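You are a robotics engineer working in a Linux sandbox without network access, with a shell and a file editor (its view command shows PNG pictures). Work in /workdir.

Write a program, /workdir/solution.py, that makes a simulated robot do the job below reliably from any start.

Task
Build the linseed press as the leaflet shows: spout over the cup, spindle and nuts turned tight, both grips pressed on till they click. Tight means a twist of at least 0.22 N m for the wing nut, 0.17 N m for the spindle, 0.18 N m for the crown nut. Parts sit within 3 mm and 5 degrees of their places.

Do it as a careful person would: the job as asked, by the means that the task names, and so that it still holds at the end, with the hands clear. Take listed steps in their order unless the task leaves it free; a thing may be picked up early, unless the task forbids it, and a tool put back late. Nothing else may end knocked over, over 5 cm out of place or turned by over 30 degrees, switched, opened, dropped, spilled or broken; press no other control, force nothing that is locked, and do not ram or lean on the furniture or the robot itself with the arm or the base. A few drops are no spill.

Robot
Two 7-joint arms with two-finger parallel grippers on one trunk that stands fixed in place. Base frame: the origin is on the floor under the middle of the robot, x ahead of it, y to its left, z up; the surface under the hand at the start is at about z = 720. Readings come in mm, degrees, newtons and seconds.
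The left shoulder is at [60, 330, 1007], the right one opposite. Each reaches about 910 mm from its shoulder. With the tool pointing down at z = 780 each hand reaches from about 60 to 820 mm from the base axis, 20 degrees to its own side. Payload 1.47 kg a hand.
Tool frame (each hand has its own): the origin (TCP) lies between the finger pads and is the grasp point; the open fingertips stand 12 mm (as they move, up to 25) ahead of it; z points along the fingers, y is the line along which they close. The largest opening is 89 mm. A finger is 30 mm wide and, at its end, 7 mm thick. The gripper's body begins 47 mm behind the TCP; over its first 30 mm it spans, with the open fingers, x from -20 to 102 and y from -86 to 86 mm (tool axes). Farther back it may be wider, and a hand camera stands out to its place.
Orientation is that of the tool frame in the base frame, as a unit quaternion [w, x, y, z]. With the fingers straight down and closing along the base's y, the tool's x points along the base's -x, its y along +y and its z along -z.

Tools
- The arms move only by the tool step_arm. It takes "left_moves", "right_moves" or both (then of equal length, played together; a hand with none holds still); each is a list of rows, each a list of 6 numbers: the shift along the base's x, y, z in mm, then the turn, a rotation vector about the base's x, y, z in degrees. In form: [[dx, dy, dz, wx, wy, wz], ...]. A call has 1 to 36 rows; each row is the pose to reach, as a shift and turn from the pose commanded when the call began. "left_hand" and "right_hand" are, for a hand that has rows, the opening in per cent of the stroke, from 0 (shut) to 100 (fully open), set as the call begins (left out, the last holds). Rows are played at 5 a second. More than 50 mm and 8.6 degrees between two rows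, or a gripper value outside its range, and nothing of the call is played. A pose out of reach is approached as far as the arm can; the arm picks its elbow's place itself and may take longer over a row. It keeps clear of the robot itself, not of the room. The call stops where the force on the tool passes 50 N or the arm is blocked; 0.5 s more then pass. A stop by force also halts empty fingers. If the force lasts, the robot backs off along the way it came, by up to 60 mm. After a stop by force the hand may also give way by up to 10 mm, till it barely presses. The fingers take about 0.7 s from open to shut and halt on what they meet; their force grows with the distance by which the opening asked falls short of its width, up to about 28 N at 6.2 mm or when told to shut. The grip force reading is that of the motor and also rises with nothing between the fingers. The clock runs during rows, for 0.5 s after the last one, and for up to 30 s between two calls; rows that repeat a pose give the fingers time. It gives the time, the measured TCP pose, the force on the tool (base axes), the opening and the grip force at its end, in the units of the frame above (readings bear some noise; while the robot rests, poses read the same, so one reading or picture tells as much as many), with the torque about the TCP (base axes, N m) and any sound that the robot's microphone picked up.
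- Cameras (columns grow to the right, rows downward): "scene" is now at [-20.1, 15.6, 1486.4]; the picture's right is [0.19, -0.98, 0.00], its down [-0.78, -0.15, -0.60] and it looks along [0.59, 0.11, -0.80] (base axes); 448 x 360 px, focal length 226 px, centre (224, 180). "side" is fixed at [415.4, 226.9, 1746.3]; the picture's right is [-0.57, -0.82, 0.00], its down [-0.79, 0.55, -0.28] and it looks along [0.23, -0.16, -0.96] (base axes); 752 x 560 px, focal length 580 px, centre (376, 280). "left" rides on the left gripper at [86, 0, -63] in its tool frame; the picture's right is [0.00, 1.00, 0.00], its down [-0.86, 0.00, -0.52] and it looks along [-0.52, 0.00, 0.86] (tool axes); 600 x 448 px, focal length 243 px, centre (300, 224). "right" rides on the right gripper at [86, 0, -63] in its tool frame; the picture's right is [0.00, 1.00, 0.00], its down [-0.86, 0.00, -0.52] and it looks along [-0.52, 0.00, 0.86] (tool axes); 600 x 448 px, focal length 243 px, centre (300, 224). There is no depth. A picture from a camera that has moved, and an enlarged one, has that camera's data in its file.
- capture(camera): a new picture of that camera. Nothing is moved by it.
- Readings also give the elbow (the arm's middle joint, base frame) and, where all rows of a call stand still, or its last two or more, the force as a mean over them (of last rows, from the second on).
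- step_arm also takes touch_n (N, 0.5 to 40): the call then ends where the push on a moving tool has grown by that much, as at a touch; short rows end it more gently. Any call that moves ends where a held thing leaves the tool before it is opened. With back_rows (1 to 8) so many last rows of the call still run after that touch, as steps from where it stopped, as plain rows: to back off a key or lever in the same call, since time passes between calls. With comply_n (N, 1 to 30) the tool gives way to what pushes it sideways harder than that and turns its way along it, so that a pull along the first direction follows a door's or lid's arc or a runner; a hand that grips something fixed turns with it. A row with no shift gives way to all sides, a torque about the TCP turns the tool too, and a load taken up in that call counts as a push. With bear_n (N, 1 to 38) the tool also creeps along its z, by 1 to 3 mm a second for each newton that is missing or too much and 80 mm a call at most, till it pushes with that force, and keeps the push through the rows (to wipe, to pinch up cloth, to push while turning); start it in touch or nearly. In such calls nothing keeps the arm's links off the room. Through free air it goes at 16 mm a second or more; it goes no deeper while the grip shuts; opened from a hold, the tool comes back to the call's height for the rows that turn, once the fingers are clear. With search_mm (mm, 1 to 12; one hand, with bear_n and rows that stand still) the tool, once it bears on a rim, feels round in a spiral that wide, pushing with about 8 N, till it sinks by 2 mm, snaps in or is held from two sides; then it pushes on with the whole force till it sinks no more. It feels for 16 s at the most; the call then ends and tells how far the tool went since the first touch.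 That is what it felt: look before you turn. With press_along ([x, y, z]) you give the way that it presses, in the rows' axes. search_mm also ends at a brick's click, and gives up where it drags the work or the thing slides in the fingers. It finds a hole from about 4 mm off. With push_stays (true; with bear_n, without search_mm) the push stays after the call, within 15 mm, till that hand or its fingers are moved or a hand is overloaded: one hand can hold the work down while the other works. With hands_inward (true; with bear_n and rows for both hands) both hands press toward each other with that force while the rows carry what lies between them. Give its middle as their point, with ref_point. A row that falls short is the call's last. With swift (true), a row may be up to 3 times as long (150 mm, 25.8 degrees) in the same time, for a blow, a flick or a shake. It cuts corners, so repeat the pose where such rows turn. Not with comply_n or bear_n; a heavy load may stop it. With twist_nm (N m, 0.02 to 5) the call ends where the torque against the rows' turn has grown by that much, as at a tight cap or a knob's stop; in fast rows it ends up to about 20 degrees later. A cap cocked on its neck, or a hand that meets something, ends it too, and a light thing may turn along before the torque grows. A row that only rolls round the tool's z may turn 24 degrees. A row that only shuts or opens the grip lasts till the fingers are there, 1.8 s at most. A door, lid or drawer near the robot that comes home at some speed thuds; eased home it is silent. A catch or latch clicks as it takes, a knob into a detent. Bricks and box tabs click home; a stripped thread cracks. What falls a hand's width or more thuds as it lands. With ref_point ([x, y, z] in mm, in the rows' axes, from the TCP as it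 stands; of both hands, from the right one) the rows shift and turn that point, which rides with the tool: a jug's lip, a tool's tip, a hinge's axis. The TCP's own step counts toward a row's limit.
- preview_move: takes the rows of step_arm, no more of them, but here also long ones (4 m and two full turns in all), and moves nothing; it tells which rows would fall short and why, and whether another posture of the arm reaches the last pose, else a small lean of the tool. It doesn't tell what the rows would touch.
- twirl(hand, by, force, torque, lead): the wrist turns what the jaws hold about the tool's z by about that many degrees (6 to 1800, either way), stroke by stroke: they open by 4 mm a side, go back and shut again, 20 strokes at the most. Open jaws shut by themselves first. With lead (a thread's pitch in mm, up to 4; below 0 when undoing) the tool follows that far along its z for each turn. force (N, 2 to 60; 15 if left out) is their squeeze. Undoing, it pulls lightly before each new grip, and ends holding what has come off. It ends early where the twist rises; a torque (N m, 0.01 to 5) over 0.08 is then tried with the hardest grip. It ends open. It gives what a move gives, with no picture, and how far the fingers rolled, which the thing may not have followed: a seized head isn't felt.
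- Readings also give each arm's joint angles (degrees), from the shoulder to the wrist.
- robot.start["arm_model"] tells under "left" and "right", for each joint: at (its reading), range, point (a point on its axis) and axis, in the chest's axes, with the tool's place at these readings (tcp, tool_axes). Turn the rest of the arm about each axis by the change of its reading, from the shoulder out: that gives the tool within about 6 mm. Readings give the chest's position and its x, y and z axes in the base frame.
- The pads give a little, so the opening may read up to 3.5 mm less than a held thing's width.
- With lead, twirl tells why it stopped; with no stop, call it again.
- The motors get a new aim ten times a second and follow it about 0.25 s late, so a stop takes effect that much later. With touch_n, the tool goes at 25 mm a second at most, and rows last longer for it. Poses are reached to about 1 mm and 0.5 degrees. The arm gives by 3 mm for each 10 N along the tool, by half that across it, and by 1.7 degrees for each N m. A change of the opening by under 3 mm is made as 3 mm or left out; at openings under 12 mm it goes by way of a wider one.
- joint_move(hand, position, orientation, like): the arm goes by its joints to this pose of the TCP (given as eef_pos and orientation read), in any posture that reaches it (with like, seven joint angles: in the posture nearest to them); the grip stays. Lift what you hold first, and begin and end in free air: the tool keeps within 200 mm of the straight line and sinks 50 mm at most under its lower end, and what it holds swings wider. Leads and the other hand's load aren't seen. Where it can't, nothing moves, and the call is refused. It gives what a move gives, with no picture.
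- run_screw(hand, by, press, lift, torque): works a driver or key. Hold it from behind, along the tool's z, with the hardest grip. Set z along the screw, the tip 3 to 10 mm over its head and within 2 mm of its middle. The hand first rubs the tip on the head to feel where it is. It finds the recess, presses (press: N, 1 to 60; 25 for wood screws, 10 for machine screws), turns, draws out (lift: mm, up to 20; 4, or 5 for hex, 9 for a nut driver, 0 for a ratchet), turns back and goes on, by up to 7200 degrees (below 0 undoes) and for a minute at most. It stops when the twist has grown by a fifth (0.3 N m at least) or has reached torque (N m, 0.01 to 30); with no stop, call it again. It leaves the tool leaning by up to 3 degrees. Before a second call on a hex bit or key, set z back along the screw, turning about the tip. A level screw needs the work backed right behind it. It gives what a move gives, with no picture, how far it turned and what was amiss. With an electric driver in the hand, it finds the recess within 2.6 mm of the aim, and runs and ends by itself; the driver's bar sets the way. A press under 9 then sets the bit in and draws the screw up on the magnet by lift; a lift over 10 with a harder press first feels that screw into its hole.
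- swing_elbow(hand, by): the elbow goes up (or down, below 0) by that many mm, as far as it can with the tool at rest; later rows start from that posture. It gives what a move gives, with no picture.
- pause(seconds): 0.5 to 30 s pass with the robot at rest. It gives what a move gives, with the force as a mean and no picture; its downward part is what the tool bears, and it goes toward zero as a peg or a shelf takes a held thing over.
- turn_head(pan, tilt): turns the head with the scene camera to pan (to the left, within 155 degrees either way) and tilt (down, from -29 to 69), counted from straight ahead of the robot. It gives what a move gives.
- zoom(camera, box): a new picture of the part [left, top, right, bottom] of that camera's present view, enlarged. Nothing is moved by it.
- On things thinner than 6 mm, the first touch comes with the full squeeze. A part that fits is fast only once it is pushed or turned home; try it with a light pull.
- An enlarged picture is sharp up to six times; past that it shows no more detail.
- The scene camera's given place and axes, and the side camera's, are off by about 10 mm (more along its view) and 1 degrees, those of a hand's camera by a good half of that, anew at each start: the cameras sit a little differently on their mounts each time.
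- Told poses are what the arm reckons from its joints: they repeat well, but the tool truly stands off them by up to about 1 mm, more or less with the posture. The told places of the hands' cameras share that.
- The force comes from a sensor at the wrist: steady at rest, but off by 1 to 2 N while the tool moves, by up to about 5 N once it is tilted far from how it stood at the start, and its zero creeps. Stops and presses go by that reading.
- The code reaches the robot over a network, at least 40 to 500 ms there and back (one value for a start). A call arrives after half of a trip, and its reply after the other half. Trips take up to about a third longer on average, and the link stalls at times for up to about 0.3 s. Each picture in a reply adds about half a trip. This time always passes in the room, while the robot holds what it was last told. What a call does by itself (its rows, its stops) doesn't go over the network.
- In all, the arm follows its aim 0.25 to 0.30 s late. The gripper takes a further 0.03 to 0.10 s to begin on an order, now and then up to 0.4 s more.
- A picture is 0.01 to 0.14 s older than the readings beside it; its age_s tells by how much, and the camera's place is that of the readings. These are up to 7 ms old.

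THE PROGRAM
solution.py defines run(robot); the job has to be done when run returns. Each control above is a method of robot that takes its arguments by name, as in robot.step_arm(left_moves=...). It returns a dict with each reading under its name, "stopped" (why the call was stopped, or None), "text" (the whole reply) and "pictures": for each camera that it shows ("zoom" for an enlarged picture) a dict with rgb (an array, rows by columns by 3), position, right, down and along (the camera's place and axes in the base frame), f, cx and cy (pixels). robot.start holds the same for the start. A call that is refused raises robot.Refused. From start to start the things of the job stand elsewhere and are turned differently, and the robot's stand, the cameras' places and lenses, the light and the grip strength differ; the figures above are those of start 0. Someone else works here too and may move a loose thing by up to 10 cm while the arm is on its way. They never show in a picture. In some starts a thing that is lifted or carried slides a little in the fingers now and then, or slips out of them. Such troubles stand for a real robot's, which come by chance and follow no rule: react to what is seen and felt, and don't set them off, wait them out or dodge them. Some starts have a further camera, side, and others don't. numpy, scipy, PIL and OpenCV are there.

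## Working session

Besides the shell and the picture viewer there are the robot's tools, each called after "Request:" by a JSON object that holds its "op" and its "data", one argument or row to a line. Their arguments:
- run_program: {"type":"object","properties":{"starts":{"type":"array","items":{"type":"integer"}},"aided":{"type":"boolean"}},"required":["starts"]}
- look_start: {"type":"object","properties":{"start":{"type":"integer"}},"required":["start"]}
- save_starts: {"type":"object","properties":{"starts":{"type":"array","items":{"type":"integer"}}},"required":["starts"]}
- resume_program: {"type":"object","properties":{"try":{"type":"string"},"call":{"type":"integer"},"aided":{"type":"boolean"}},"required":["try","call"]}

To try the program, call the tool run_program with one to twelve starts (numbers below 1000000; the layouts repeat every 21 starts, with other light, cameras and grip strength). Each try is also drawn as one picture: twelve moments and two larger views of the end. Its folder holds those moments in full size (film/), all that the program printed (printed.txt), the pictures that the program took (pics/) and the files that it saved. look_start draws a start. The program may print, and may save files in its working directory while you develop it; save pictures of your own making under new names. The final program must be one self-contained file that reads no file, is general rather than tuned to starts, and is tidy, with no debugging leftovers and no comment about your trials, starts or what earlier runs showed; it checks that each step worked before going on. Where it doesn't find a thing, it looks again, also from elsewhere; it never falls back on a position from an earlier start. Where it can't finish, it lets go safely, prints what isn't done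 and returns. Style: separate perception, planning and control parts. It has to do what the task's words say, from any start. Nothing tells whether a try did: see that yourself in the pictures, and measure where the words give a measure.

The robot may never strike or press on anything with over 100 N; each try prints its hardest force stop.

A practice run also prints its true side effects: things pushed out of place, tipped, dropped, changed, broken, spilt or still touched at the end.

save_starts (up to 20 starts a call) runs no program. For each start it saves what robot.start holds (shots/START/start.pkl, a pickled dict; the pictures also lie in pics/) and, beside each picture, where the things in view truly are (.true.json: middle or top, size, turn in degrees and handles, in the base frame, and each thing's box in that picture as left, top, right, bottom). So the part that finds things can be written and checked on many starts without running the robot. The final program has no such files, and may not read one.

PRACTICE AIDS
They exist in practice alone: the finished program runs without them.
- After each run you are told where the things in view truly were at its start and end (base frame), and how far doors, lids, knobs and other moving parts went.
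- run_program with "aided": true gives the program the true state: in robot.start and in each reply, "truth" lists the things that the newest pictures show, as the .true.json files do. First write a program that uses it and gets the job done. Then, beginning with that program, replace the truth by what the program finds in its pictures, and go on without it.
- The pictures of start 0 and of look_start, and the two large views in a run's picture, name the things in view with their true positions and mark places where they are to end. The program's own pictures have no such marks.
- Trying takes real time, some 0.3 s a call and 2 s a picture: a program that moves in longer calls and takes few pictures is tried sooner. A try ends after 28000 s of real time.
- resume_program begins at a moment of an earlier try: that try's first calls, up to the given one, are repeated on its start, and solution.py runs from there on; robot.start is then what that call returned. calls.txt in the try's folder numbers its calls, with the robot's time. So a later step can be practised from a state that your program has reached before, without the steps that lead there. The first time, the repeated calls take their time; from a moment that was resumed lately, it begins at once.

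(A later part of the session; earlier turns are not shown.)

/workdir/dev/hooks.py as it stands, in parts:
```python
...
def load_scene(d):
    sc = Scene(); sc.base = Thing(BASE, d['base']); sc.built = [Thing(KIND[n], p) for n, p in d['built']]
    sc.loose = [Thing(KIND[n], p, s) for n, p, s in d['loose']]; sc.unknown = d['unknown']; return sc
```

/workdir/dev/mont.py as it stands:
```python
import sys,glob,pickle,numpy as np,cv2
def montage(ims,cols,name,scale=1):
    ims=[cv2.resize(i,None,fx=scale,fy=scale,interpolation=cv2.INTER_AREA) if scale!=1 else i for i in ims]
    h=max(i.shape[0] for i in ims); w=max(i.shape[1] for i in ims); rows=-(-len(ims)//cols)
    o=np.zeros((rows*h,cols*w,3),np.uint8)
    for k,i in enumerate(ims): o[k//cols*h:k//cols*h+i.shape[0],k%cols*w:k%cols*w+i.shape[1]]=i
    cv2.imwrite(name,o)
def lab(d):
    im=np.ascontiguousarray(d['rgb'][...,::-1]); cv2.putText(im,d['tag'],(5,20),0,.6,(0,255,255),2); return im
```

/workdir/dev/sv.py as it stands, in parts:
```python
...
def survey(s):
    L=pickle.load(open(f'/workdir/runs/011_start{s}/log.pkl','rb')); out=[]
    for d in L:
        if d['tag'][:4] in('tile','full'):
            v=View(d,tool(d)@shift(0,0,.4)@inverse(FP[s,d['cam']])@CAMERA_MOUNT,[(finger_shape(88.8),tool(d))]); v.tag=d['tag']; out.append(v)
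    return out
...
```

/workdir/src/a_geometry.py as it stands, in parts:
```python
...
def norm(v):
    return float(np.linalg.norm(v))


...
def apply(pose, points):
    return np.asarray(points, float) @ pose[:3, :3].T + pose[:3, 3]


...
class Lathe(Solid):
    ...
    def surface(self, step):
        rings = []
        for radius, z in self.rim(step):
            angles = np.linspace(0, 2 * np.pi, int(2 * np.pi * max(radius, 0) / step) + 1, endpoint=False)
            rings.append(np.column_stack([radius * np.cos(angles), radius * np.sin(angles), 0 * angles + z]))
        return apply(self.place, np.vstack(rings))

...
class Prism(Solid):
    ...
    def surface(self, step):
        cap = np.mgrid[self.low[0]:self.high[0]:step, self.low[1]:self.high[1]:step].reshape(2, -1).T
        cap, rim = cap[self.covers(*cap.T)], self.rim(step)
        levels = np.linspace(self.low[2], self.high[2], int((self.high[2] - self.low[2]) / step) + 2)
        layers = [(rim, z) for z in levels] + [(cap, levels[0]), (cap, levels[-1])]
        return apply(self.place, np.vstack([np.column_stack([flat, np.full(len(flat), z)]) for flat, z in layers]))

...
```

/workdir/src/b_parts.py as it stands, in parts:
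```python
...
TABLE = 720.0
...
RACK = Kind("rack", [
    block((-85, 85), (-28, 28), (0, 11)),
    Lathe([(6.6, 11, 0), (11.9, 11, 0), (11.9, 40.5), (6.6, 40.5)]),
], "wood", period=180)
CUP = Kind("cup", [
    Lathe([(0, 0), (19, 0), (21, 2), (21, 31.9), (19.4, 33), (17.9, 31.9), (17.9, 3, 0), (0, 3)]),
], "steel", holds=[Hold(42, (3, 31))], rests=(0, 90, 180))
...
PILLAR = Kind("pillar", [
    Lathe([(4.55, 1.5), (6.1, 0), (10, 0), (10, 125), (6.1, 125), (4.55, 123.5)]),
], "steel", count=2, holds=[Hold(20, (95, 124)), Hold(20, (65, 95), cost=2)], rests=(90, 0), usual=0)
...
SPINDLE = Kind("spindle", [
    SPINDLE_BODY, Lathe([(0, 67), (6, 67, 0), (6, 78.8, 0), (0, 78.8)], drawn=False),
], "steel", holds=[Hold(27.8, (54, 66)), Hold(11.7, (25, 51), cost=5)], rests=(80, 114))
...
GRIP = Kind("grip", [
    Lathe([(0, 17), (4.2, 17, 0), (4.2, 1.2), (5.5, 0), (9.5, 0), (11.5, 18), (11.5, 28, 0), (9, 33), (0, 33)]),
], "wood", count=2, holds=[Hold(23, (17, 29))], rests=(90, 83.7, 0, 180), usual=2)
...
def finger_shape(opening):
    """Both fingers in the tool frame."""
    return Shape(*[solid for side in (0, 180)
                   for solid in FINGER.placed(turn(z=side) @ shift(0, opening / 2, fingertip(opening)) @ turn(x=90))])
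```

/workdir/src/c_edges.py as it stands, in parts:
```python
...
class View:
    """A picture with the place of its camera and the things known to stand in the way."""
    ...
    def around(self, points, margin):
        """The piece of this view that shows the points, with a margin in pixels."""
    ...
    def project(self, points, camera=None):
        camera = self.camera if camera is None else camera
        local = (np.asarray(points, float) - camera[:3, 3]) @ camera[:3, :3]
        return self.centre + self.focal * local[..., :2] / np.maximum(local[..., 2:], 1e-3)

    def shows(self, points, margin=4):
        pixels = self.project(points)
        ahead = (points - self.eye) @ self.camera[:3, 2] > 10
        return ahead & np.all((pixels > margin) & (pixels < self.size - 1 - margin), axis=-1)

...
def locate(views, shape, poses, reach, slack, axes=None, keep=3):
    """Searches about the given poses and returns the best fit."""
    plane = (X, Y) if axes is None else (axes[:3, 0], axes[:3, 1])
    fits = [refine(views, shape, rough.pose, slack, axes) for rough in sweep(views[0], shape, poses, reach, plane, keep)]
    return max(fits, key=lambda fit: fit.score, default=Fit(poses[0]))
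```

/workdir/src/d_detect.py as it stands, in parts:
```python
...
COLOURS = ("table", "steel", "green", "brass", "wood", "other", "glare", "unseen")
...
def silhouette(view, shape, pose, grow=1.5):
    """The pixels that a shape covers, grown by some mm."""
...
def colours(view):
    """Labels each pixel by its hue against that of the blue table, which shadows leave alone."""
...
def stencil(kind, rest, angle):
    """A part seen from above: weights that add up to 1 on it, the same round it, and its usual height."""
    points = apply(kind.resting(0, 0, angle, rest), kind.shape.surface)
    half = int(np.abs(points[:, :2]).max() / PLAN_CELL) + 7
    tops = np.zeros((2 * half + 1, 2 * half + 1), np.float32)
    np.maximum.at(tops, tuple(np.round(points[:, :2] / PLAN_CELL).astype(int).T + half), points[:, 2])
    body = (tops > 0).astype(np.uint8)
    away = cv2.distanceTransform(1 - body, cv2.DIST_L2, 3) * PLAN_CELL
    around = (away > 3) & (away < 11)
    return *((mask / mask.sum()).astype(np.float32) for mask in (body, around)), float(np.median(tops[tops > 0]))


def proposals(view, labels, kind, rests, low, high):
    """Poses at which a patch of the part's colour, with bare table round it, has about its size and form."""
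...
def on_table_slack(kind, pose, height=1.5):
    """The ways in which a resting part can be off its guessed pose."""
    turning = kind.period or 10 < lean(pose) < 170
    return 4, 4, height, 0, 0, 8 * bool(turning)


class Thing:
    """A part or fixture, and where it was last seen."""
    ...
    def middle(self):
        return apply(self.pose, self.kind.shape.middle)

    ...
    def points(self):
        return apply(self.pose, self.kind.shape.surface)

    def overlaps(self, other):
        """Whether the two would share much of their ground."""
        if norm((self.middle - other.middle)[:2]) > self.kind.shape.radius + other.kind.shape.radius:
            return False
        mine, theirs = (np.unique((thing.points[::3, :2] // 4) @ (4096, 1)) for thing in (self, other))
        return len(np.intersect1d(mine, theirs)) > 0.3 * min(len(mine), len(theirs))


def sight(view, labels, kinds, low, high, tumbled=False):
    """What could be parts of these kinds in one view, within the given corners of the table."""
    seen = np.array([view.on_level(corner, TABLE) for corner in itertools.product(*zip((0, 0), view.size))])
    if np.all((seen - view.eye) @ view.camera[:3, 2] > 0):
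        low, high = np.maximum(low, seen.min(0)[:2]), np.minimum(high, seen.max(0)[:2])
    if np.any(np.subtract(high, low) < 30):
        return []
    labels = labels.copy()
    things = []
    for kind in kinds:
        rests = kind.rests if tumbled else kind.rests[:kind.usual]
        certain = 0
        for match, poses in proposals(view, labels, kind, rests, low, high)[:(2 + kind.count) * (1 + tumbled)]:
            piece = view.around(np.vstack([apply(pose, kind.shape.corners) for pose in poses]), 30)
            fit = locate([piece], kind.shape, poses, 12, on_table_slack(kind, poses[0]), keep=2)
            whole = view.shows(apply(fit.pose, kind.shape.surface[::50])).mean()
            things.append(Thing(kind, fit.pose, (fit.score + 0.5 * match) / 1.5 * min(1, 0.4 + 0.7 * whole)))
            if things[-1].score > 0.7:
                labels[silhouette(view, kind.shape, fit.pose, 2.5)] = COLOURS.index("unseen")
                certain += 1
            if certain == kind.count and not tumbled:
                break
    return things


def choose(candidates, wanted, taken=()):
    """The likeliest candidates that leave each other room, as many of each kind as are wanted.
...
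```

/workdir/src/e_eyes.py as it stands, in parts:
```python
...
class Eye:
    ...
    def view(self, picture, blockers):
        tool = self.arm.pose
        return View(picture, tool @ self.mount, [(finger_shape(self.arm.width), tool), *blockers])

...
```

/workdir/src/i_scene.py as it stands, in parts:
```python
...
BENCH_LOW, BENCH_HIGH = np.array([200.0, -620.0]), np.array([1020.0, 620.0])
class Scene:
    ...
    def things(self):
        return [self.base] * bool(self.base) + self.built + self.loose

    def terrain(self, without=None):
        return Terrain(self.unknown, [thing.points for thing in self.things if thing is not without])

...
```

Request:
{"op": "run_program", "data": {
  "starts": [0,1,2,3,4,5,6,7,8,9],
  "aided": true
}}

```text
start 0: the program ran to its end; ended at 28 s after 46 calls; force stops 0; side effects: none; picture: runs/012_start0/film.png
truly, at the start (base frame, mm): press base middle [603.0, 36.0, 811.0], turned -90.0 degrees; catch cup middle [485.0, 421.0, 736.0], turned 159.0 degrees; drip pan middle [717.0, 446.0, 729.0], turned 99.0 degrees; drain plate middle [526.0, 345.0, 726.0], turned 82.0 degrees; cage ring middle [651.0, 297.0, 731.0], turned -98.0 degrees; cage ring middle [774.0, 86.0, 731.0], turned -46.0 degrees; cage ring middle [765.0, 173.0, 731.0], turned -89.0 degrees; linseed puck middle [771.0, 0.0, 732.0], turned -164.0 degrees; press piston middle [819.0, -68.0, 738.0], turned 173.0 degrees; crosshead middle [665.0, -177.0, 732.0], turned -90.0 degrees; pillar middle [727.0, -110.0, 794.0], turned -90.0 degrees; thick washer middle [463.0, -198.0, 723.0], turned 54.0 degrees; pillar middle [727.0, -230.0, 794.0], turned -90.0 degrees; thick washer middle [485.0, -59.0, 723.0], turned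 74.0 degrees; turning bar middle [377.0, 82.0, 734.0], turned 39.0 degrees; wing nut middle [422.0, -39.0, 730.0], turned 55.0 degrees
truly, at the end (base frame, mm): press base middle [603.0, 36.0, 811.0], turned -90.0 degrees; catch cup middle [485.0, 421.0, 736.0], turned 159.0 degrees; drip pan middle [717.0, 446.0, 729.0], turned 99.0 degrees; drain plate middle [526.0, 345.0, 726.0], turned 82.0 degrees; cage ring middle [651.0, 297.0, 731.0], turned -98.0 degrees; cage ring middle [774.0, 86.0, 731.0], turned -46.0 degrees; cage ring middle [765.0, 173.0, 731.0], turned -89.0 degrees; linseed puck middle [771.0, 0.0, 732.0], turned -164.0 degrees; press piston middle [819.0, -68.0, 738.0], turned 173.0 degrees; crosshead middle [665.0, -177.0, 732.0], turned -90.0 degrees; pillar middle [727.0, -110.0, 794.0], turned -90.0 degrees; thick washer middle [463.0, -198.0, 723.0], turned 54.0 degrees; pillar middle [727.0, -230.0, 794.0], turned -90.0 degrees; thick washer middle [485.0, -59.0, 723.0], turned 74.0 degrees; turning bar middle [377.0, 82.0, 734.0], turned 39.0 degrees; wing nut middle [422.0, -39.0, 730.0], turned 55.0 degrees
{'left': 0.87, 'right': 0.76} {} 13.9 0.2 min score 0.65

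start 1: the program ran to its end; ended at 29 s after 46 calls; force stops 0; side effects: none; picture: runs/012_start1/film.png
truly, at the start (base frame, mm): press base middle [537.0, 45.0, 811.0], turned -90.0 degrees; catch cup middle [362.0, 160.0, 736.0], turned 12.0 degrees; drip pan middle [708.0, 242.0, 729.0], turned -80.0 degrees; drain plate middle [320.0, 56.0, 726.0], turned 164.0 degrees; cage ring middle [298.0, 271.0, 731.0], turned -78.0 degrees; cage ring middle [535.0, 227.0, 731.0], turned 134.0 degrees; cage ring middle [468.0, 320.0, 731.0], turned -9.0 degrees; linseed puck middle [774.0, -48.0, 732.0], turned -65.0 degrees; press piston middle [755.0, -270.0, 738.0], turned 156.0 degrees; crosshead middle [678.0, 50.0, 732.0], turned 102.0 degrees; pillar middle [685.0, -83.0, 794.0], turned -92.0 degrees; thick washer middle [516.0, -193.0, 723.0], turned -180.0 degrees; pillar middle [681.0, -203.0, 794.0], turned -92.0 degrees; thick washer middle [363.0, -100.0, 723.0], turned 84.0 degrees; turning bar middle [588.0, -163.0, 734.0], turned 75.0 degrees; wing nut middle [371.0, -248.0, 730.0], turned -30.0 degrees
truly, at the end (base frame, mm): press base middle [537.0, 45.0, 811.0], turned -90.0 degrees; catch cup middle [362.0, 160.0, 736.0], turned 12.0 degrees; drip pan middle [708.0, 242.0, 729.0], turned -80.0 degrees; drain plate middle [320.0, 56.0, 726.0], turned 164.0 degrees; cage ring middle [298.0, 271.0, 731.0], turned -78.0 degrees; cage ring middle [535.0, 227.0, 731.0], turned 134.0 degrees; cage ring middle [468.0, 320.0, 731.0], turned -9.0 degrees; linseed puck middle [774.0, -48.0, 732.0], turned -65.0 degrees; press piston middle [755.0, -270.0, 738.0], turned 156.0 degrees; crosshead middle [678.0, 50.0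, 732.0], turned 102.0 degrees; pillar middle [685.0, -83.0, 794.0], turned -92.0 degrees; thick washer middle [516.0, -193.0, 723.0], turned -180.0 degrees; pillar middle [681.0, -203.0, 794.0], turned -92.0 degrees; thick washer middle [363.0, -100.0, 723.0], turned 84.0 degrees; turning bar middle [588.0, -163.0, 734.0], turned 75.0 degrees; wing nut middle [371.0, -248.0, 730.0], turned -30.0 degrees
{'left': 0.72, 'right': 0.72} {} 13.9 0.2 min score 0.71

start 2: the program ran to its end; ended at 35 s after 46 calls; force stops 0; side effects: none; picture: runs/012_start2/film.png
truly, at the start (base frame, mm): press base middle [620.0, 23.0, 811.0], turned -88.0 degrees; catch cup middle [397.0, -22.0, 736.0], turned 139.0 degrees; drip pan middle [575.0, 204.0, 729.0], turned -125.0 degrees; drain plate middle [509.0, 385.0, 726.0], turned 171.0 degrees; cage ring middle [724.0, 203.0, 731.0], turned 148.0 degrees; cage ring middle [618.0, 345.0, 731.0], turned 165.0 degrees; cage ring middle [440.0, 156.0, 731.0], turned 53.0 degrees; linseed puck middle [771.0, 0.0, 732.0], turned 88.0 degrees; press piston middle [532.0, -167.0, 738.0], turned -97.0 degrees; crosshead middle [616.0, -233.0, 732.0], turned -95.0 degrees; pillar middle [709.0, -139.0, 794.0], turned -89.0 degrees; thick washer middle [519.0, -260.0, 723.0], turned -101.0 degrees; pillar middle [711.0, -259.0, 794.0], turned -89.0 degrees; thick washer middle [427.0, -154.0, 723.0], turned -87.0 degrees; turning bar middle [867.0, -228.0, 734.0], turned -160.0 degrees; wing nut middle [306.0, -128.0, 730.0], turned -34.0 degrees
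truly, at the end (base frame, mm): press base middle [620.0, 23.0, 811.0], turned -88.0 degrees; catch cup middle [397.0, -22.0, 736.0], turned 139.0 degrees; drip pan middle [575.0, 204.0, 729.0], turned -125.0 degrees; drain plate middle [509.0, 385.0, 726.0], turned 171.0 degrees; cage ring middle [724.0, 203.0, 731.0], turned 148.0 degrees; cage ring middle [618.0, 345.0, 731.0], turned 165.0 degrees; cage ring middle [440.0, 156.0, 731.0], turned 53.0 degrees; linseed puck middle [771.0, 0.0, 732.0], turned 88.0 degrees; press piston middle [532.0, -167.0, 738.0], turned -97.0 degrees; crosshead middle [616.0, -233.0, 732.0], turned -95.0 degrees; pillar middle [709.0, -139.0, 794.0], turned -89.0 degrees; thick washer middle [519.0, -260.0, 723.0], turned -101.0 degrees; pillar middle [711.0, -259.0, 794.0], turned -89.0 degrees; thick washer middle [427.0, -154.0, 723.0], turned -87.0 degrees; turning bar middle [867.0, -228.0, 734.0], turned -160.0 degrees; wing nut middle [306.0, -128.0, 730.0], turned -34.0 degrees
{'left': 0.86, 'right': 0.87} {} 13.8 0.2 min score 0.53

start 3: the program ran to its end; ended at 54 s after 46 calls; force stops 0; side effects: none; picture: runs/012_start3/film.png
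truly, at the start (base frame, mm): press base middle [601.0, -105.0, 811.0], turned -91.0 degrees; catch cup middle [565.0, 248.0, 736.0], turned -87.0 degrees; drip pan middle [750.0, 67.0, 729.0], turned -71.0 degrees; drain plate middle [507.0, 155.0, 726.0], turned 6.0 degrees; cage ring middle [414.0, 138.0, 731.0], turned -124.0 degrees; cage ring middle [762.0, -37.0, 731.0], turned -95.0 degrees; cage ring middle [668.0, 189.0, 731.0], turned -43.0 degrees; linseed puck middle [789.0, -156.0, 732.0], turned -167.0 degrees; press piston middle [438.0, -42.0, 738.0], turned -46.0 degrees; crosshead middle [649.0, -322.0, 732.0], turned -88.0 degrees; pillar middle [734.0, -272.0, 794.0], turned -94.0 degrees; thick washer middle [370.0, -429.0, 723.0], turned -92.0 degrees; pillar middle [727.0, -392.0, 794.0], turned -94.0 degrees; thick washer middle [519.0, -239.0, 723.0], turned 6.0 degrees; turning bar middle [533.0, -323.0, 734.0], turned -168.0 degrees; wing nut middle [419.0, -129.0, 730.0], turned -98.0 degrees
truly, at the end (base frame, mm): press base middle [601.0, -105.0, 811.0], turned -91.0 degrees; catch cup middle [565.0, 248.0, 736.0], turned -87.0 degrees; drip pan middle [750.0, 67.0, 729.0], turned -71.0 degrees; drain plate middle [507.0, 155.0, 726.0], turned 6.0 degrees; cage ring middle [414.0, 138.0, 731.0], turned -124.0 degrees; cage ring middle [762.0, -37.0, 731.0], turned -95.0 degrees; cage ring middle [668.0, 189.0, 731.0], turned -43.0 degrees; linseed puck middle [789.0, -156.0, 732.0], turned -167.0 degrees; press piston middle [438.0, -42.0, 738.0], turned -46.0 degrees; crosshead middle [649.0, -322.0, 732.0], turned -88.0 degrees; pillar middle [734.0, -272.0, 794.0], turned -94.0 degrees; thick washer middle [370.0, -429.0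, 723.0], turned -92.0 degrees; pillar middle [727.0, -392.0, 794.0], turned -94.0 degrees; thick washer middle [519.0, -239.0, 723.0], turned 6.0 degrees; turning bar middle [533.0, -323.0, 734.0], turned -168.0 degrees; wing nut middle [419.0, -129.0, 730.0], turned -98.0 degrees
{'left': 0.82, 'right': 0.78} {} 13.8 0.2 min score 0.57

start 4: the program ran to its end; ended at 49 s after 46 calls; force stops 0; side effects: none; picture: runs/012_start4/film.png
truly, at the start (base frame, mm): press base middle [537.0, -55.0, 811.0], turned -90.0 degrees; catch cup middle [335.0, 260.0, 736.0], turned -119.0 degrees; drip pan middle [701.0, 10.0, 729.0], turned 96.0 degrees; drain plate middle [252.0, 193.0, 726.0], turned -63.0 degrees; cage ring middle [463.0, 167.0, 731.0], turned 78.0 degrees; cage ring middle [340.0, 108.0, 731.0], turned -49.0 degrees; cage ring middle [639.0, 122.0, 731.0], turned -72.0 degrees; linseed puck middle [728.0, 188.0, 732.0], turned 170.0 degrees; press piston middle [398.0, -70.0, 738.0], turned 136.0 degrees; crosshead middle [354.0, -199.0, 732.0], turned -104.0 degrees; pillar middle [684.0, -221.0, 794.0], turned -93.0 degrees; thick washer middle [536.0, -338.0, 723.0], turned -82.0 degrees; pillar middle [677.0, -341.0, 794.0], turned -93.0 degrees; thick washer middle [686.0, -88.0, 723.0], turned -127.0 degrees; turning bar middle [477.0, -246.0, 734.0], turned 30.0 degrees; wing nut middle [418.0, -321.0, 730.0], turned 12.0 degrees
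truly, at the end (base frame, mm): press base middle [537.0, -55.0, 811.0], turned -90.0 degrees; catch cup middle [335.0, 260.0, 736.0], turned -119.0 degrees; drip pan middle [701.0, 10.0, 729.0], turned 96.0 degrees; drain plate middle [252.0, 193.0, 726.0], turned -63.0 degrees; cage ring middle [463.0, 167.0, 731.0], turned 78.0 degrees; cage ring middle [340.0, 108.0, 731.0], turned -49.0 degrees; cage ring middle [639.0, 122.0, 731.0], turned -72.0 degrees; linseed puck middle [728.0, 188.0, 732.0], turned 170.0 degrees; press piston middle [398.0, -70.0, 738.0], turned 136.0 degrees; crosshead middle [354.0, -199.0, 732.0], turned -104.0 degrees; pillar middle [684.0, -221.0, 794.0], turned -93.0 degrees; thick washer middle [536.0, -338.0, 723.0], turned -82.0 degrees; pillar middle [677.0, -341.0, 794.0], turned -93.0 degrees; thick washer middle [686.0, -88.0, 723.0], turned -127.0 degrees; turning bar middle [477.0, -246.0, 734.0], turned 30.0 degrees; wing nut middle [418.0, -321.0, 730.0], turned 12.0 degrees
{'left': 0.78, 'right': 0.81} {} 14.0 0.2 min score 0.69

start 5: the program ran to its end; ended at 45 s after 46 calls; force stops 0; side effects: none; picture: runs/012_start5/film.png
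truly, at the start (base frame, mm): press base middle [569.0, 43.0, 811.0], turned -91.0 degrees; catch cup middle [450.0, 272.0, 736.0], turned -147.0 degrees; drip pan middle [741.0, 189.0, 729.0], turned 174.0 degrees; drain plate middle [700.0, 390.0, 726.0], turned -176.0 degrees; cage ring middle [326.0, 230.0, 731.0], turned 92.0 degrees; cage ring middle [614.0, 244.0, 731.0], turned 67.0 degrees; cage ring middle [665.0, 467.0, 731.0], turned 167.0 degrees; linseed puck middle [517.0, 191.0, 732.0], turned 81.0 degrees; press piston middle [379.0, -215.0, 738.0], turned 125.0 degrees; crosshead middle [594.0, -212.0, 732.0], turned -50.0 degrees; pillar middle [710.0, -129.0, 794.0], turned -82.0 degrees; thick washer middle [648.0, -107.0, 723.0], turned 63.0 degrees; pillar middle [727.0, -247.0, 794.0], turned -82.0 degrees; thick washer middle [447.0, -99.0, 723.0], turned 20.0 degrees; turning bar middle [451.0, 26.0, 734.0], turned 90.0 degrees; wing nut middle [459.0, -199.0, 730.0], turned 141.0 degrees
truly, at the end (base frame, mm): press base middle [569.0, 43.0, 811.0], turned -91.0 degrees; catch cup middle [450.0, 272.0, 736.0], turned -147.0 degrees; drip pan middle [741.0, 189.0, 729.0], turned 174.0 degrees; drain plate middle [700.0, 390.0, 726.0], turned -176.0 degrees; cage ring middle [326.0, 230.0, 731.0], turned 92.0 degrees; cage ring middle [614.0, 244.0, 731.0], turned 67.0 degrees; cage ring middle [665.0, 467.0, 731.0], turned 167.0 degrees; linseed puck middle [517.0, 191.0, 732.0], turned 81.0 degrees; press piston middle [379.0, -215.0, 738.0], turned 125.0 degrees; crosshead middle [594.0, -212.0, 732.0], turned -50.0 degrees; pillar middle [710.0, -129.0, 794.0], turned -82.0 degrees; thick washer middle [648.0, -107.0, 723.0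], turned 63.0 degrees; pillar middle [727.0, -247.0, 794.0], turned -82.0 degrees; thick washer middle [447.0, -99.0, 723.0], turned 20.0 degrees; turning bar middle [451.0, 26.0, 734.0], turned 90.0 degrees; wing nut middle [459.0, -199.0, 730.0], turned 141.0 degrees
{'left': 0.85, 'right': 0.73} {} 14.1 0.2 min score 0.68

start 6: the program ran to its end; ended at 34 s after 46 calls; force stops 0; side effects: none; picture: runs/012_start6/film.png
truly, at the start (base frame, mm): press base middle [600.0, -39.0, 811.0], turned -93.0 degrees; catch cup middle [568.0, 198.0, 736.0], turned 138.0 degrees; drip pan middle [757.0, 150.0, 729.0], turned 30.0 degrees; drain plate middle [492.0, 274.0, 726.0], turned 106.0 degrees; cage ring middle [411.0, 326.0, 731.0], turned -64.0 degrees; cage ring middle [684.0, 305.0, 731.0], turned -79.0 degrees; cage ring middle [786.0, -26.0, 731.0], turned 25.0 degrees; linseed puck middle [713.0, -193.0, 732.0], turned 2.0 degrees; press piston middle [502.0, -328.0, 738.0], turned -14.0 degrees; crosshead middle [916.0, -244.0, 732.0], turned 112.0 degrees; pillar middle [648.0, -193.0, 794.0], turned -91.0 degrees; thick washer middle [565.0, -374.0, 723.0], turned -154.0 degrees; pillar middle [645.0, -313.0, 794.0], turned -91.0 degrees; thick washer middle [477.0, -58.0, 723.0], turned 97.0 degrees; turning bar middle [579.0, -262.0, 734.0], turned -84.0 degrees; wing nut middle [364.0, -40.0, 730.0], turned -142.0 degrees
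truly, at the end (base frame, mm): press base middle [600.0, -39.0, 811.0], turned -93.0 degrees; catch cup middle [568.0, 198.0, 736.0], turned 138.0 degrees; drip pan middle [757.0, 150.0, 729.0], turned 30.0 degrees; drain plate middle [492.0, 274.0, 726.0], turned 106.0 degrees; cage ring middle [411.0, 326.0, 731.0], turned -64.0 degrees; cage ring middle [684.0, 305.0, 731.0], turned -79.0 degrees; cage ring middle [786.0, -26.0, 731.0], turned 25.0 degrees; linseed puck middle [713.0, -193.0, 732.0], turned 2.0 degrees; press piston middle [502.0, -328.0, 738.0], turned -14.0 degrees; crosshead middle [916.0, -244.0, 732.0], turned 112.0 degrees; pillar middle [648.0, -193.0, 794.0], turned -91.0 degrees; thick washer middle [565.0, -374.0, 723.0], turned -154.0 degrees; pillar middle [645.0, -313.0, 794.0], turned -91.0 degrees; thick washer middle [477.0, -58.0, 723.0], turned 97.0 degrees; turning bar middle [579.0, -262.0, 734.0], turned -84.0 degrees; wing nut middle [364.0, -40.0, 730.0], turned -142.0 degrees
{'left': 0.75, 'right': 0.81} {} 12.9 0.2 min score 0.66

start 7: the program ran to its end; ended at 36 s after 46 calls; force stops 0; side effects: none; picture: runs/012_start7/film.png
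truly, at the start (base frame, mm): press base middle [575.0, 43.0, 811.0], turned -88.0 degrees; catch cup middle [405.0, -20.0, 736.0], turned 126.0 degrees; drip pan middle [778.0, 198.0, 729.0], turned 21.0 degrees; drain plate middle [564.0, 205.0, 726.0], turned -153.0 degrees; cage ring middle [523.0, 313.0, 731.0], turned -63.0 degrees; cage ring middle [409.0, 405.0, 731.0], turned 179.0 degrees; cage ring middle [640.0, 278.0, 731.0], turned 99.0 degrees; linseed puck middle [750.0, 23.0, 732.0], turned -18.0 degrees; press piston middle [505.0, -182.0, 738.0], turned 74.0 degrees; crosshead middle [371.0, -272.0, 732.0], turned 103.0 degrees; pillar middle [747.0, -68.0, 794.0], turned -99.0 degrees; thick washer middle [433.0, 66.0, 723.0], turned 179.0 degrees; pillar middle [727.0, -187.0, 794.0], turned -100.0 degrees; thick washer middle [474.0, -108.0, 723.0], turned -27.0 degrees; turning bar middle [597.0, -208.0, 734.0], turned 95.0 degrees; wing nut middle [724.0, -258.0, 730.0], turned 44.0 degrees
truly, at the end (base frame, mm): press base middle [575.0, 43.0, 811.0], turned -88.0 degrees; catch cup middle [405.0, -20.0, 736.0], turned 126.0 degrees; drip pan middle [778.0, 198.0, 729.0], turned 21.0 degrees; drain plate middle [564.0, 205.0, 726.0], turned -153.0 degrees; cage ring middle [523.0, 313.0, 731.0], turned -63.0 degrees; cage ring middle [409.0, 405.0, 731.0], turned 179.0 degrees; cage ring middle [640.0, 278.0, 731.0], turned 99.0 degrees; linseed puck middle [750.0, 23.0, 732.0], turned -18.0 degrees; press piston middle [505.0, -182.0, 738.0], turned 74.0 degrees; crosshead middle [371.0, -272.0, 732.0], turned 103.0 degrees; pillar middle [747.0, -68.0, 794.0], turned -99.0 degrees; thick washer middle [433.0, 66.0, 723.0],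 turned 179.0 degrees; pillar middle [727.0, -187.0, 794.0], turned -100.0 degrees; thick washer middle [474.0, -108.0, 723.0], turned -27.0 degrees; turning bar middle [597.0, -208.0, 734.0], turned 95.0 degrees; wing nut middle [724.0, -258.0, 730.0], turned 44.0 degrees
{'left': 0.82, 'right': 0.8} {} 14.0 0.2 min score 0.49

start 8: the program ran to its end; ended at 49 s after 46 calls; force stops 0; side effects: none; picture: runs/012_start8/film.png
truly, at the start (base frame, mm): press base middle [545.0, 106.0, 811.0], turned -89.0 degrees; catch cup middle [683.0, 338.0, 736.0], turned 6.0 degrees; drip pan middle [720.0, 233.0, 729.0], turned 105.0 degrees; drain plate middle [311.0, 102.0, 726.0], turned 12.0 degrees; cage ring middle [697.0, 96.0, 731.0], turned -9.0 degrees; cage ring middle [450.0, 305.0, 731.0], turned 102.0 degrees; cage ring middle [575.0, 337.0, 731.0], turned 102.0 degrees; linseed puck middle [533.0, 432.0, 732.0], turned 25.0 degrees; press piston middle [731.0, 2.0, 738.0], turned 97.0 degrees; crosshead middle [749.0, -175.0, 732.0], turned 88.0 degrees; pillar middle [677.0, -110.0, 794.0], turned -90.0 degrees; thick washer middle [354.0, -209.0, 723.0], turned -84.0 degrees; pillar middle [677.0, -230.0, 794.0], turned -90.0 degrees; thick washer middle [324.0, -90.0, 723.0], turned 164.0 degrees; turning bar middle [547.0, -144.0, 734.0], turned -85.0 degrees; wing nut middle [607.0, -78.0, 730.0], turned 113.0 degrees
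truly, at the end (base frame, mm): press base middle [545.0, 106.0, 811.0], turned -89.0 degrees; catch cup middle [683.0, 338.0, 736.0], turned 6.0 degrees; drip pan middle [720.0, 233.0, 729.0], turned 105.0 degrees; drain plate middle [311.0, 102.0, 726.0], turned 12.0 degrees; cage ring middle [697.0, 96.0, 731.0], turned -9.0 degrees; cage ring middle [450.0, 305.0, 731.0], turned 102.0 degrees; cage ring middle [575.0, 337.0, 731.0], turned 102.0 degrees; linseed puck middle [533.0, 432.0, 732.0], turned 25.0 degrees; press piston middle [731.0, 2.0, 738.0], turned 97.0 degrees; crosshead middle [749.0, -175.0, 732.0], turned 88.0 degrees; pillar middle [677.0, -110.0, 794.0], turned -90.0 degrees; thick washer middle [354.0, -209.0, 723.0], turned -84.0 degrees; pillar middle [677.0, -230.0, 794.0], turned -90.0 degrees; thick washer middle [324.0, -90.0, 723.0], turned 164.0 degrees; turning bar middle [547.0, -144.0, 734.0], turned -85.0 degrees; wing nut middle [607.0, -78.0, 730.0], turned 113.0 degrees
{'left': 0.68, 'right': 0.8} {} 13.7 0.2 min score 0.47

start 9: the program ran to its end; ended at 36 s after 46 calls; force stops 0; side effects: none; picture: runs/012_start9/film.png
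truly, at the start (base frame, mm): press base middle [587.0, 45.0, 811.0], turned -90.0 degrees; catch cup middle [585.0, 199.0, 736.0], turned -116.0 degrees; drip pan middle [755.0, 230.0, 729.0], turned -41.0 degrees; drain plate middle [517.0, 275.0, 726.0], turned -5.0 degrees; cage ring middle [661.0, 412.0, 731.0], turned 70.0 degrees; cage ring middle [378.0, 370.0, 731.0], turned 55.0 degrees; cage ring middle [762.0, 408.0, 731.0], turned -123.0 degrees; linseed puck middle [617.0, 293.0, 732.0], turned -39.0 degrees; press piston middle [720.0, 27.0, 738.0], turned -134.0 degrees; crosshead middle [651.0, -191.0, 732.0], turned -81.0 degrees; pillar middle [733.0, -137.0, 794.0], turned -81.0 degrees; thick washer middle [747.0, -75.0, 723.0], turned -157.0 degrees; pillar middle [751.0, -255.0, 794.0], turned -81.0 degrees; thick washer middle [354.0, -317.0, 723.0], turned 148.0 degrees; turning bar middle [783.0, 41.0, 734.0], turned -90.0 degrees; wing nut middle [464.0, -125.0, 730.0], turned -105.0 degrees
truly, at the end (base frame, mm): press base middle [587.0, 45.0, 811.0], turned -90.0 degrees; catch cup middle [585.0, 199.0, 736.0], turned -116.0 degrees; drip pan middle [755.0, 230.0, 729.0], turned -41.0 degrees; drain plate middle [517.0, 275.0, 726.0], turned -5.0 degrees; cage ring middle [661.0, 412.0, 731.0], turned 70.0 degrees; cage ring middle [378.0, 370.0, 731.0], turned 55.0 degrees; cage ring middle [762.0, 408.0, 731.0], turned -123.0 degrees; linseed puck middle [617.0, 293.0, 732.0], turned -39.0 degrees; press piston middle [720.0, 27.0, 738.0], turned -134.0 degrees; crosshead middle [651.0, -191.0, 732.0], turned -81.0 degrees; pillar middle [733.0, -137.0, 794.0], turned -81.0 degrees; thick washer middle [747.0, -75.0, 723.0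], turned -157.0 degrees; pillar middle [751.0, -255.0, 794.0], turned -81.0 degrees; thick washer middle [354.0, -317.0, 723.0], turned 148.0 degrees; turning bar middle [783.0, 41.0, 734.0], turned -90.0 degrees; wing nut middle [464.0, -125.0, 730.0], turned -105.0 degrees
{'left': 0.82, 'right': 0.81} {} 14.0 0.2 min score 0.52
```

```bash
cd /workdir && cat > dev/lv.py <<'E'
import glob,os
os.chdir('/tmp')
for f in sorted(glob.glob('/workdir/src/*.py'))+['/workdir/dev/hooks.py']: exec(compile(open(f).read(),f,'exec'))
sys.path.insert(0,'/workdir/dev')
from mont import montage
def load(s):
    f=sorted(glob.glob(f'/workdir/runs/*_start{s}/survey.pkl'))[-1]; d=pickle.load(open(f,'rb'))
    d['views']=[View(p,c,[(finger_shape(88.8),t)]) for p,c,t in d['views']]
    return load_scene(d['scene']),d
def map_image(sc,scale=.4):
    h=sc.terrain().fine-TABLE; im=cv2.applyColorMap((255*np.sqrt(np.clip(h/330,0,1))).astype(np.uint8),cv2.COLORMAP_TURBO)
    return cv2.resize(np.ascontiguousarray(im[::-1,::-1]),None,fx=scale,fy=scale,interpolation=cv2.INTER_AREA)
E
cat > /tmp/a.py <<'E'
exec(open('/workdir/dev/lv.py').read())
ims=[]
for s in range(9):
    sc,d=load(s); ims.append(map_image(sc,.45))
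    print(s,[(t.kind.name,round(t.score,2),t.middle[:2].round().tolist()) for t in sc.things if t.score<.6])
montage(ims,3,'/tmp/m.png')
E
python3 /tmp/a.py
```

```text
0 []
1 []
2 [('cup', 0.53, [394.0, -42.0])]
3 [('spindle', 0.57, [835.0, -293.0])]
4 []
5 []
6 []
7 [('cup', 0.52, [406.0, -38.0]), ('spindle', 0.49, [678.0, -139.0])]
8 [('grip', 0.47, [575.0, -493.0])]
```

View /tmp/m.png

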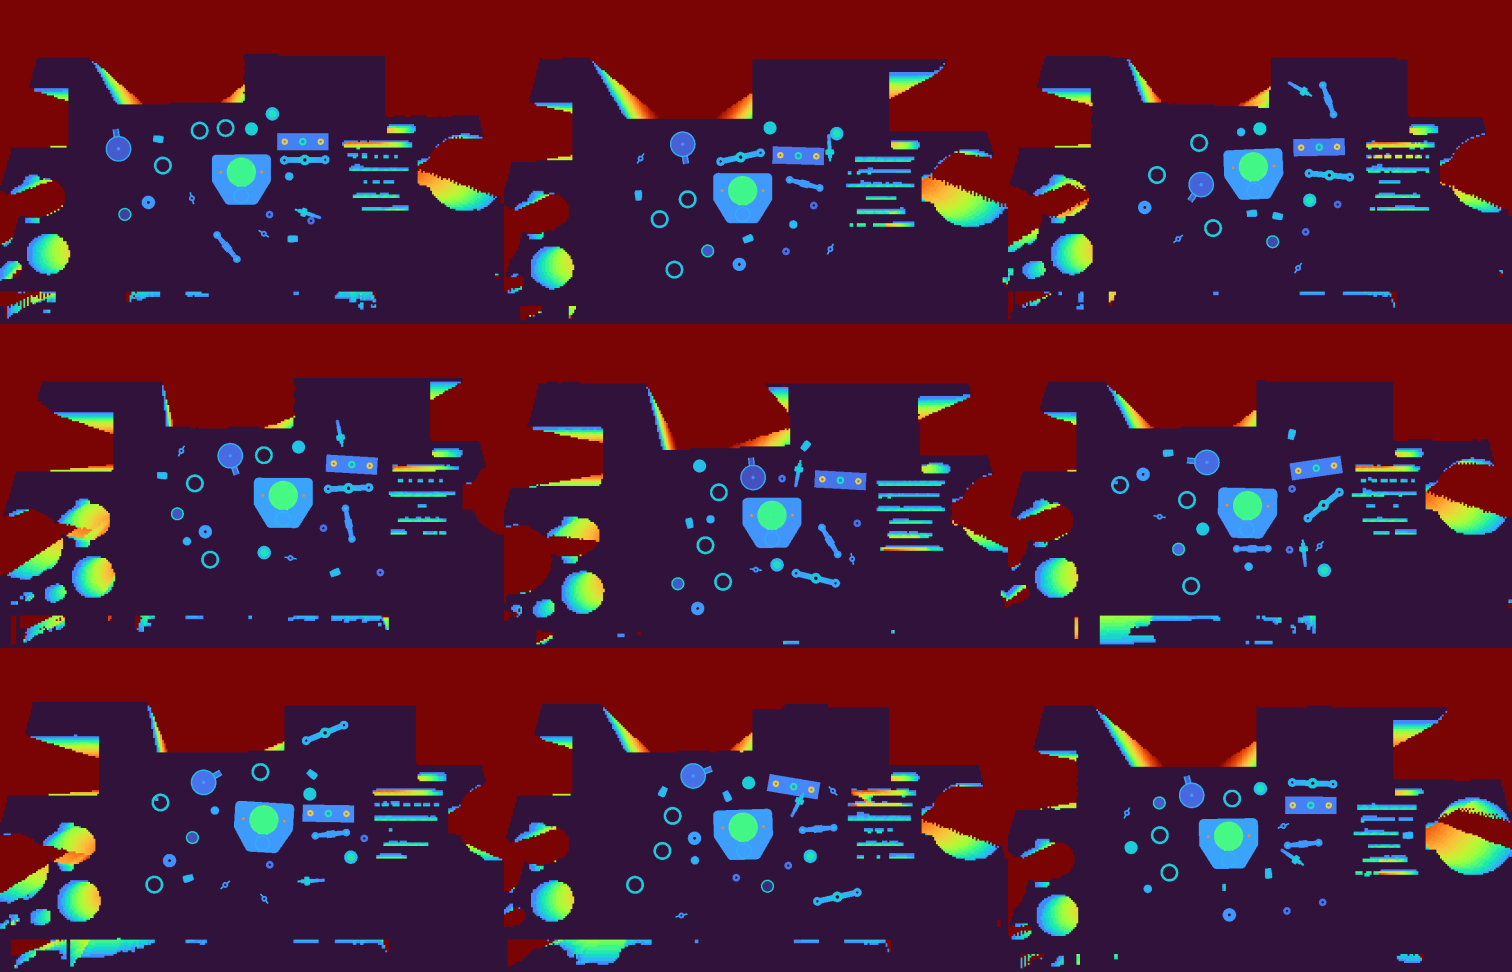

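```bash
cd /workdir && python3 - <<'E'
s=open('src/d_detect.py').read()
s=s.replace("float(np.median(tops[tops > 0]))","float(points[:, 2].mean())").replace("and its usual height.","and its mean height.")
s=s.replace("poses, 12, on_table_slack","poses, 15, on_table_slack")
open('src/d_detect.py','w').write(s)
E
cat > /tmp/a.py <<'E'
exec(open('/workdir/dev/lv.py').read())
ims=[]
for s,kinds in ((2,[CUP]),(7,[CUP,SPINDLE]),(8,[GRIP]),(3,[SPINDLE])):
    sc,d=load(s)
    for v in d['views'][:4]:
        print(s,[(t.kind.name,round(t.score,2),t.middle[:2].round().tolist()) for t in sight(v,colours(v),kinds,BENCH_LOW,BENCH_HIGH)])
PAL=np.array([(120,60,0),(200,200,200),(0,160,0),(0,220,255),(40,80,160),(255,0,255),(255,255,255),(0,0,0)],np.uint8)
for s,k in ((7,1),(8,1),(8,3)):
    sc,d=load(s); v=d['views'][k]; ims+=[(255*(v.rgb[...,::-1]/255.)**.7).astype(np.uint8),PAL[colours(v)]]
montage(ims,2,'/tmp/m.png',.6)
E
python3 /tmp/a.py
```

```text
2 [('cup', 0.48, [727.0, 206.0]), ('cup', np.float64(0.41), [726.0, 576.0]), ('cup', np.float64(0.43), [716.0, 577.0])]
2 [('cup', 0.26, [952.0, -499.0]), ('cup', 0.32, [685.0, -103.0]), ('cup', 0.25, [525.0, -256.0])]
2 [('cup', 0.83, [396.0, -24.0])]
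2 [('cup', 0.83, [397.0, -20.0])]
7 [('cup', 0.45, [646.0, 284.0]), ('cup', 0.44, [646.0, 275.0]), ('cup', np.float64(0.19), [471.0, -115.0]), ('spindle', 0.41, [642.0, 272.0]), ('spindle', 0.39, [767.0, 181.0]), ('spindle', 0.37, [796.0, 172.0])]
7 [('cup', 0.32, [542.0, -348.0]), ('cup', 0.33, [869.0, 19.0]), ('cup', 0.25, [944.0, 8.0]), ('spindle', 0.43, [860.0, 28.0]), ('spindle', 0.42, [540.0, -360.0]), ('spindle', np.float64(0.28), [964.0, 22.0])]
7 [('cup', 0.79, [406.0, -20.0]), ('spindle', 0.44, [205.0, 182.0]), ('spindle', 0.36, [428.0, 57.0]), ('spindle', 0.32, [441.0, 81.0])]
7 [('cup', 0.79, [405.0, -18.0]), ('spindle', 0.34, [203.0, 107.0]), ('spindle', 0.45, [226.0, -189.0]), ('spindle', 0.31, [453.0, -106.0])]
8 [('grip', 0.72, [529.0, 421.0]), ('grip', 0.7, [528.0, 422.0]), ('grip', 0.52, [694.0, -100.0]), ('grip', 0.44, [697.0, -101.0])]
8 [('grip', 0.47, [697.0, -238.0]), ('grip', 0.41, [693.0, -105.0]), ('grip', 0.44, [577.0, -520.0]), ('grip', 0.41, [577.0, -522.0])]
8 [('grip', 0.87, [448.0, -28.0]), ('grip', 0.78, [447.0, -29.0])]
8 [('grip', 0.76, [446.0, -26.0]), ('grip', 0.76, [446.0, -25.0])]
3 [('spindle', 0.33, [741.0, 85.0]), ('spindle', 0.38, [550.0, 255.0]), ('spindle', 0.41, [539.0, 239.0])]
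3 [('spindle', 0.58, [835.0, -293.0]), ('spindle', 0.36, [758.0, -40.0]), ('spindle', 0.37, [741.0, -28.0])]
3 [('spindle', 0.4, [228.0, 189.0]), ('spindle', 0.36, [571.0, 242.0]), ('spindle', 0.36, [595.0, 250.0])]
3 [('spindle', 0.47, [226.0, -184.0]), ('spindle', 0.36, [427.0, -137.0]), ('spindle', 0.39, [415.0, -118.0])]
```

View /tmp/m.png

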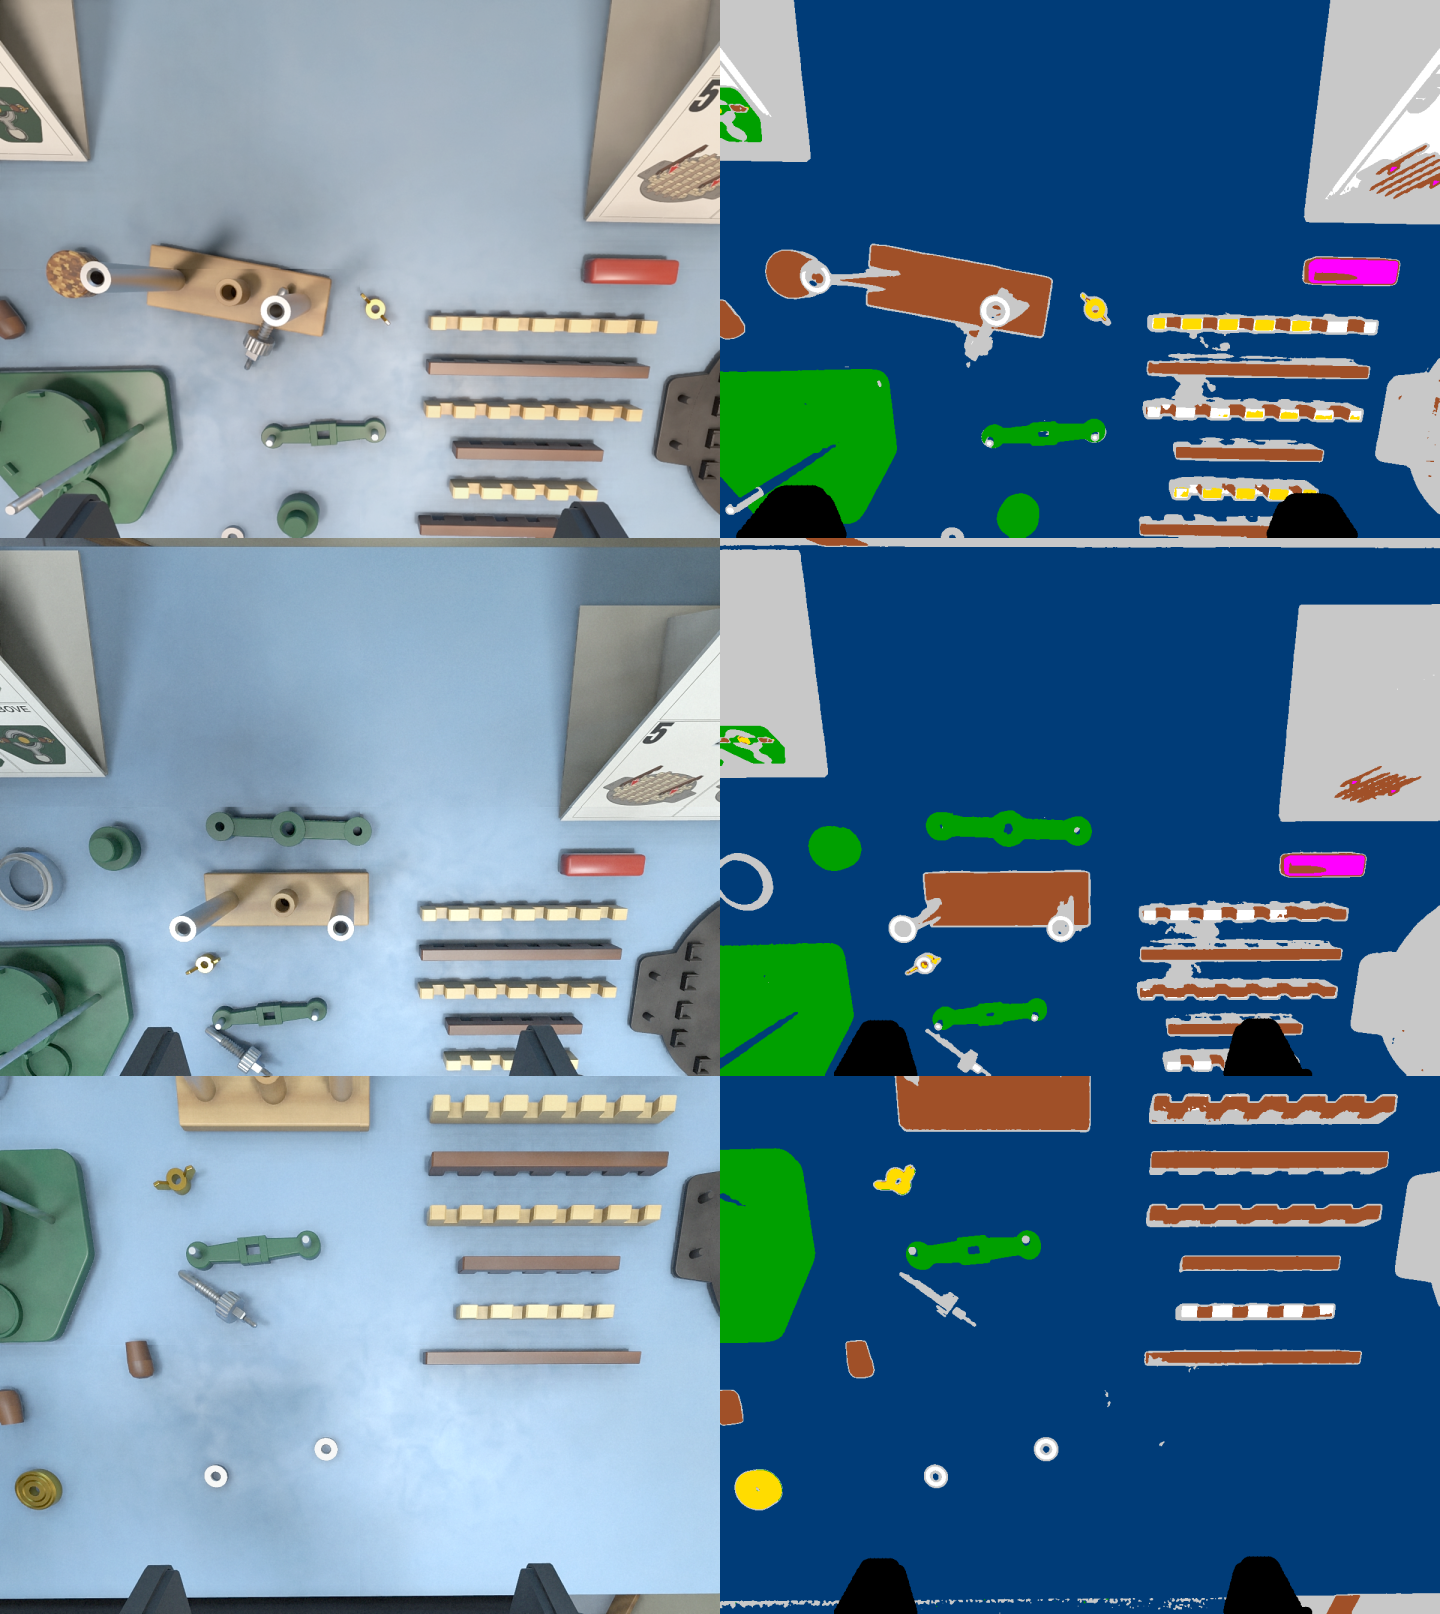

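```bash
cd /workdir && python3 - <<'E'
s=open('src/d_detect.py').read()
old=s[s.index("        certain = 0\n"):s.index("    return things\n\n\ndef choose")]
new='''        certain, tries = [], (2 + kind.count) * (1 + tumbled)
        for match, poses in proposals(view, labels, kind, rests, low, high):
            if not tries or len(certain) == kind.count:
                break
            if any(Thing(kind, poses[0]).overlaps(other) for other in certain):
                continue
            tries -= 1
            piece = view.around(np.vstack([apply(pose, kind.shape.corners) for pose in poses]), 30)
            fit = locate([piece], kind.shape, poses, 15, on_table_slack(kind, poses[0]), keep=2)
            whole = view.shows(apply(fit.pose, kind.shape.surface[::50])).mean()
            things.append(Thing(kind, fit.pose, float((fit.score + 0.5 * match) / 1.5 * min(1, 0.4 + 0.7 * whole))))
            if things[-1].score > 0.7:
                labels[silhouette(view, kind.shape, fit.pose, 2.5)] = COLOURS.index("unseen")
                certain.append(things[-1])
'''
s=s.replace(old,new)
open('src/d_detect.py','w').write(s)
E
cat > /tmp/a.py <<'E'
exec(open('/workdir/dev/lv.py').read())
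ims=[]
for s in range(10):
    sc,d=load(s)
    for a,b in itertools.combinations(sc.things,2):
        if {a.kind,b.kind}=={RACK,PILLAR} or norm(a.middle-b.middle)>250: continue
        from scipy.spatial import cKDTree
        dist=cKDTree(a.points[::4,:2]).query(b.points[::4,:2])[0].min()
        if dist<9:
            t=a if a.kind.shape.radius<b.kind.shape.radius else b
            print(s,a.kind.name,b.kind.name,round(dist,1))
            for v in sorted(d['views'][:4],key=lambda v:norm(v.project(t.middle)-v.size/2))[:1]:
                p=v.around(np.array([t.middle]),90); im=cv2.resize((255*(p.rgb[...,::-1]/255.)**.7).astype(np.uint8),None,fx=1.7,fy=1.7,interpolation=cv2.INTER_CUBIC); cv2.putText(im,str(s),(5,20),0,.7,(0,255,255),2); ims.append(im)
montage(ims,5,'/tmp/m.png')
E
python3 /tmp/a.py
```

```text
0 washer spindle 1.6
1 piston spindle 0.6
1 rack spindle 5.0
7 rack spindle 0.1
8 bar spindle 7.0
```

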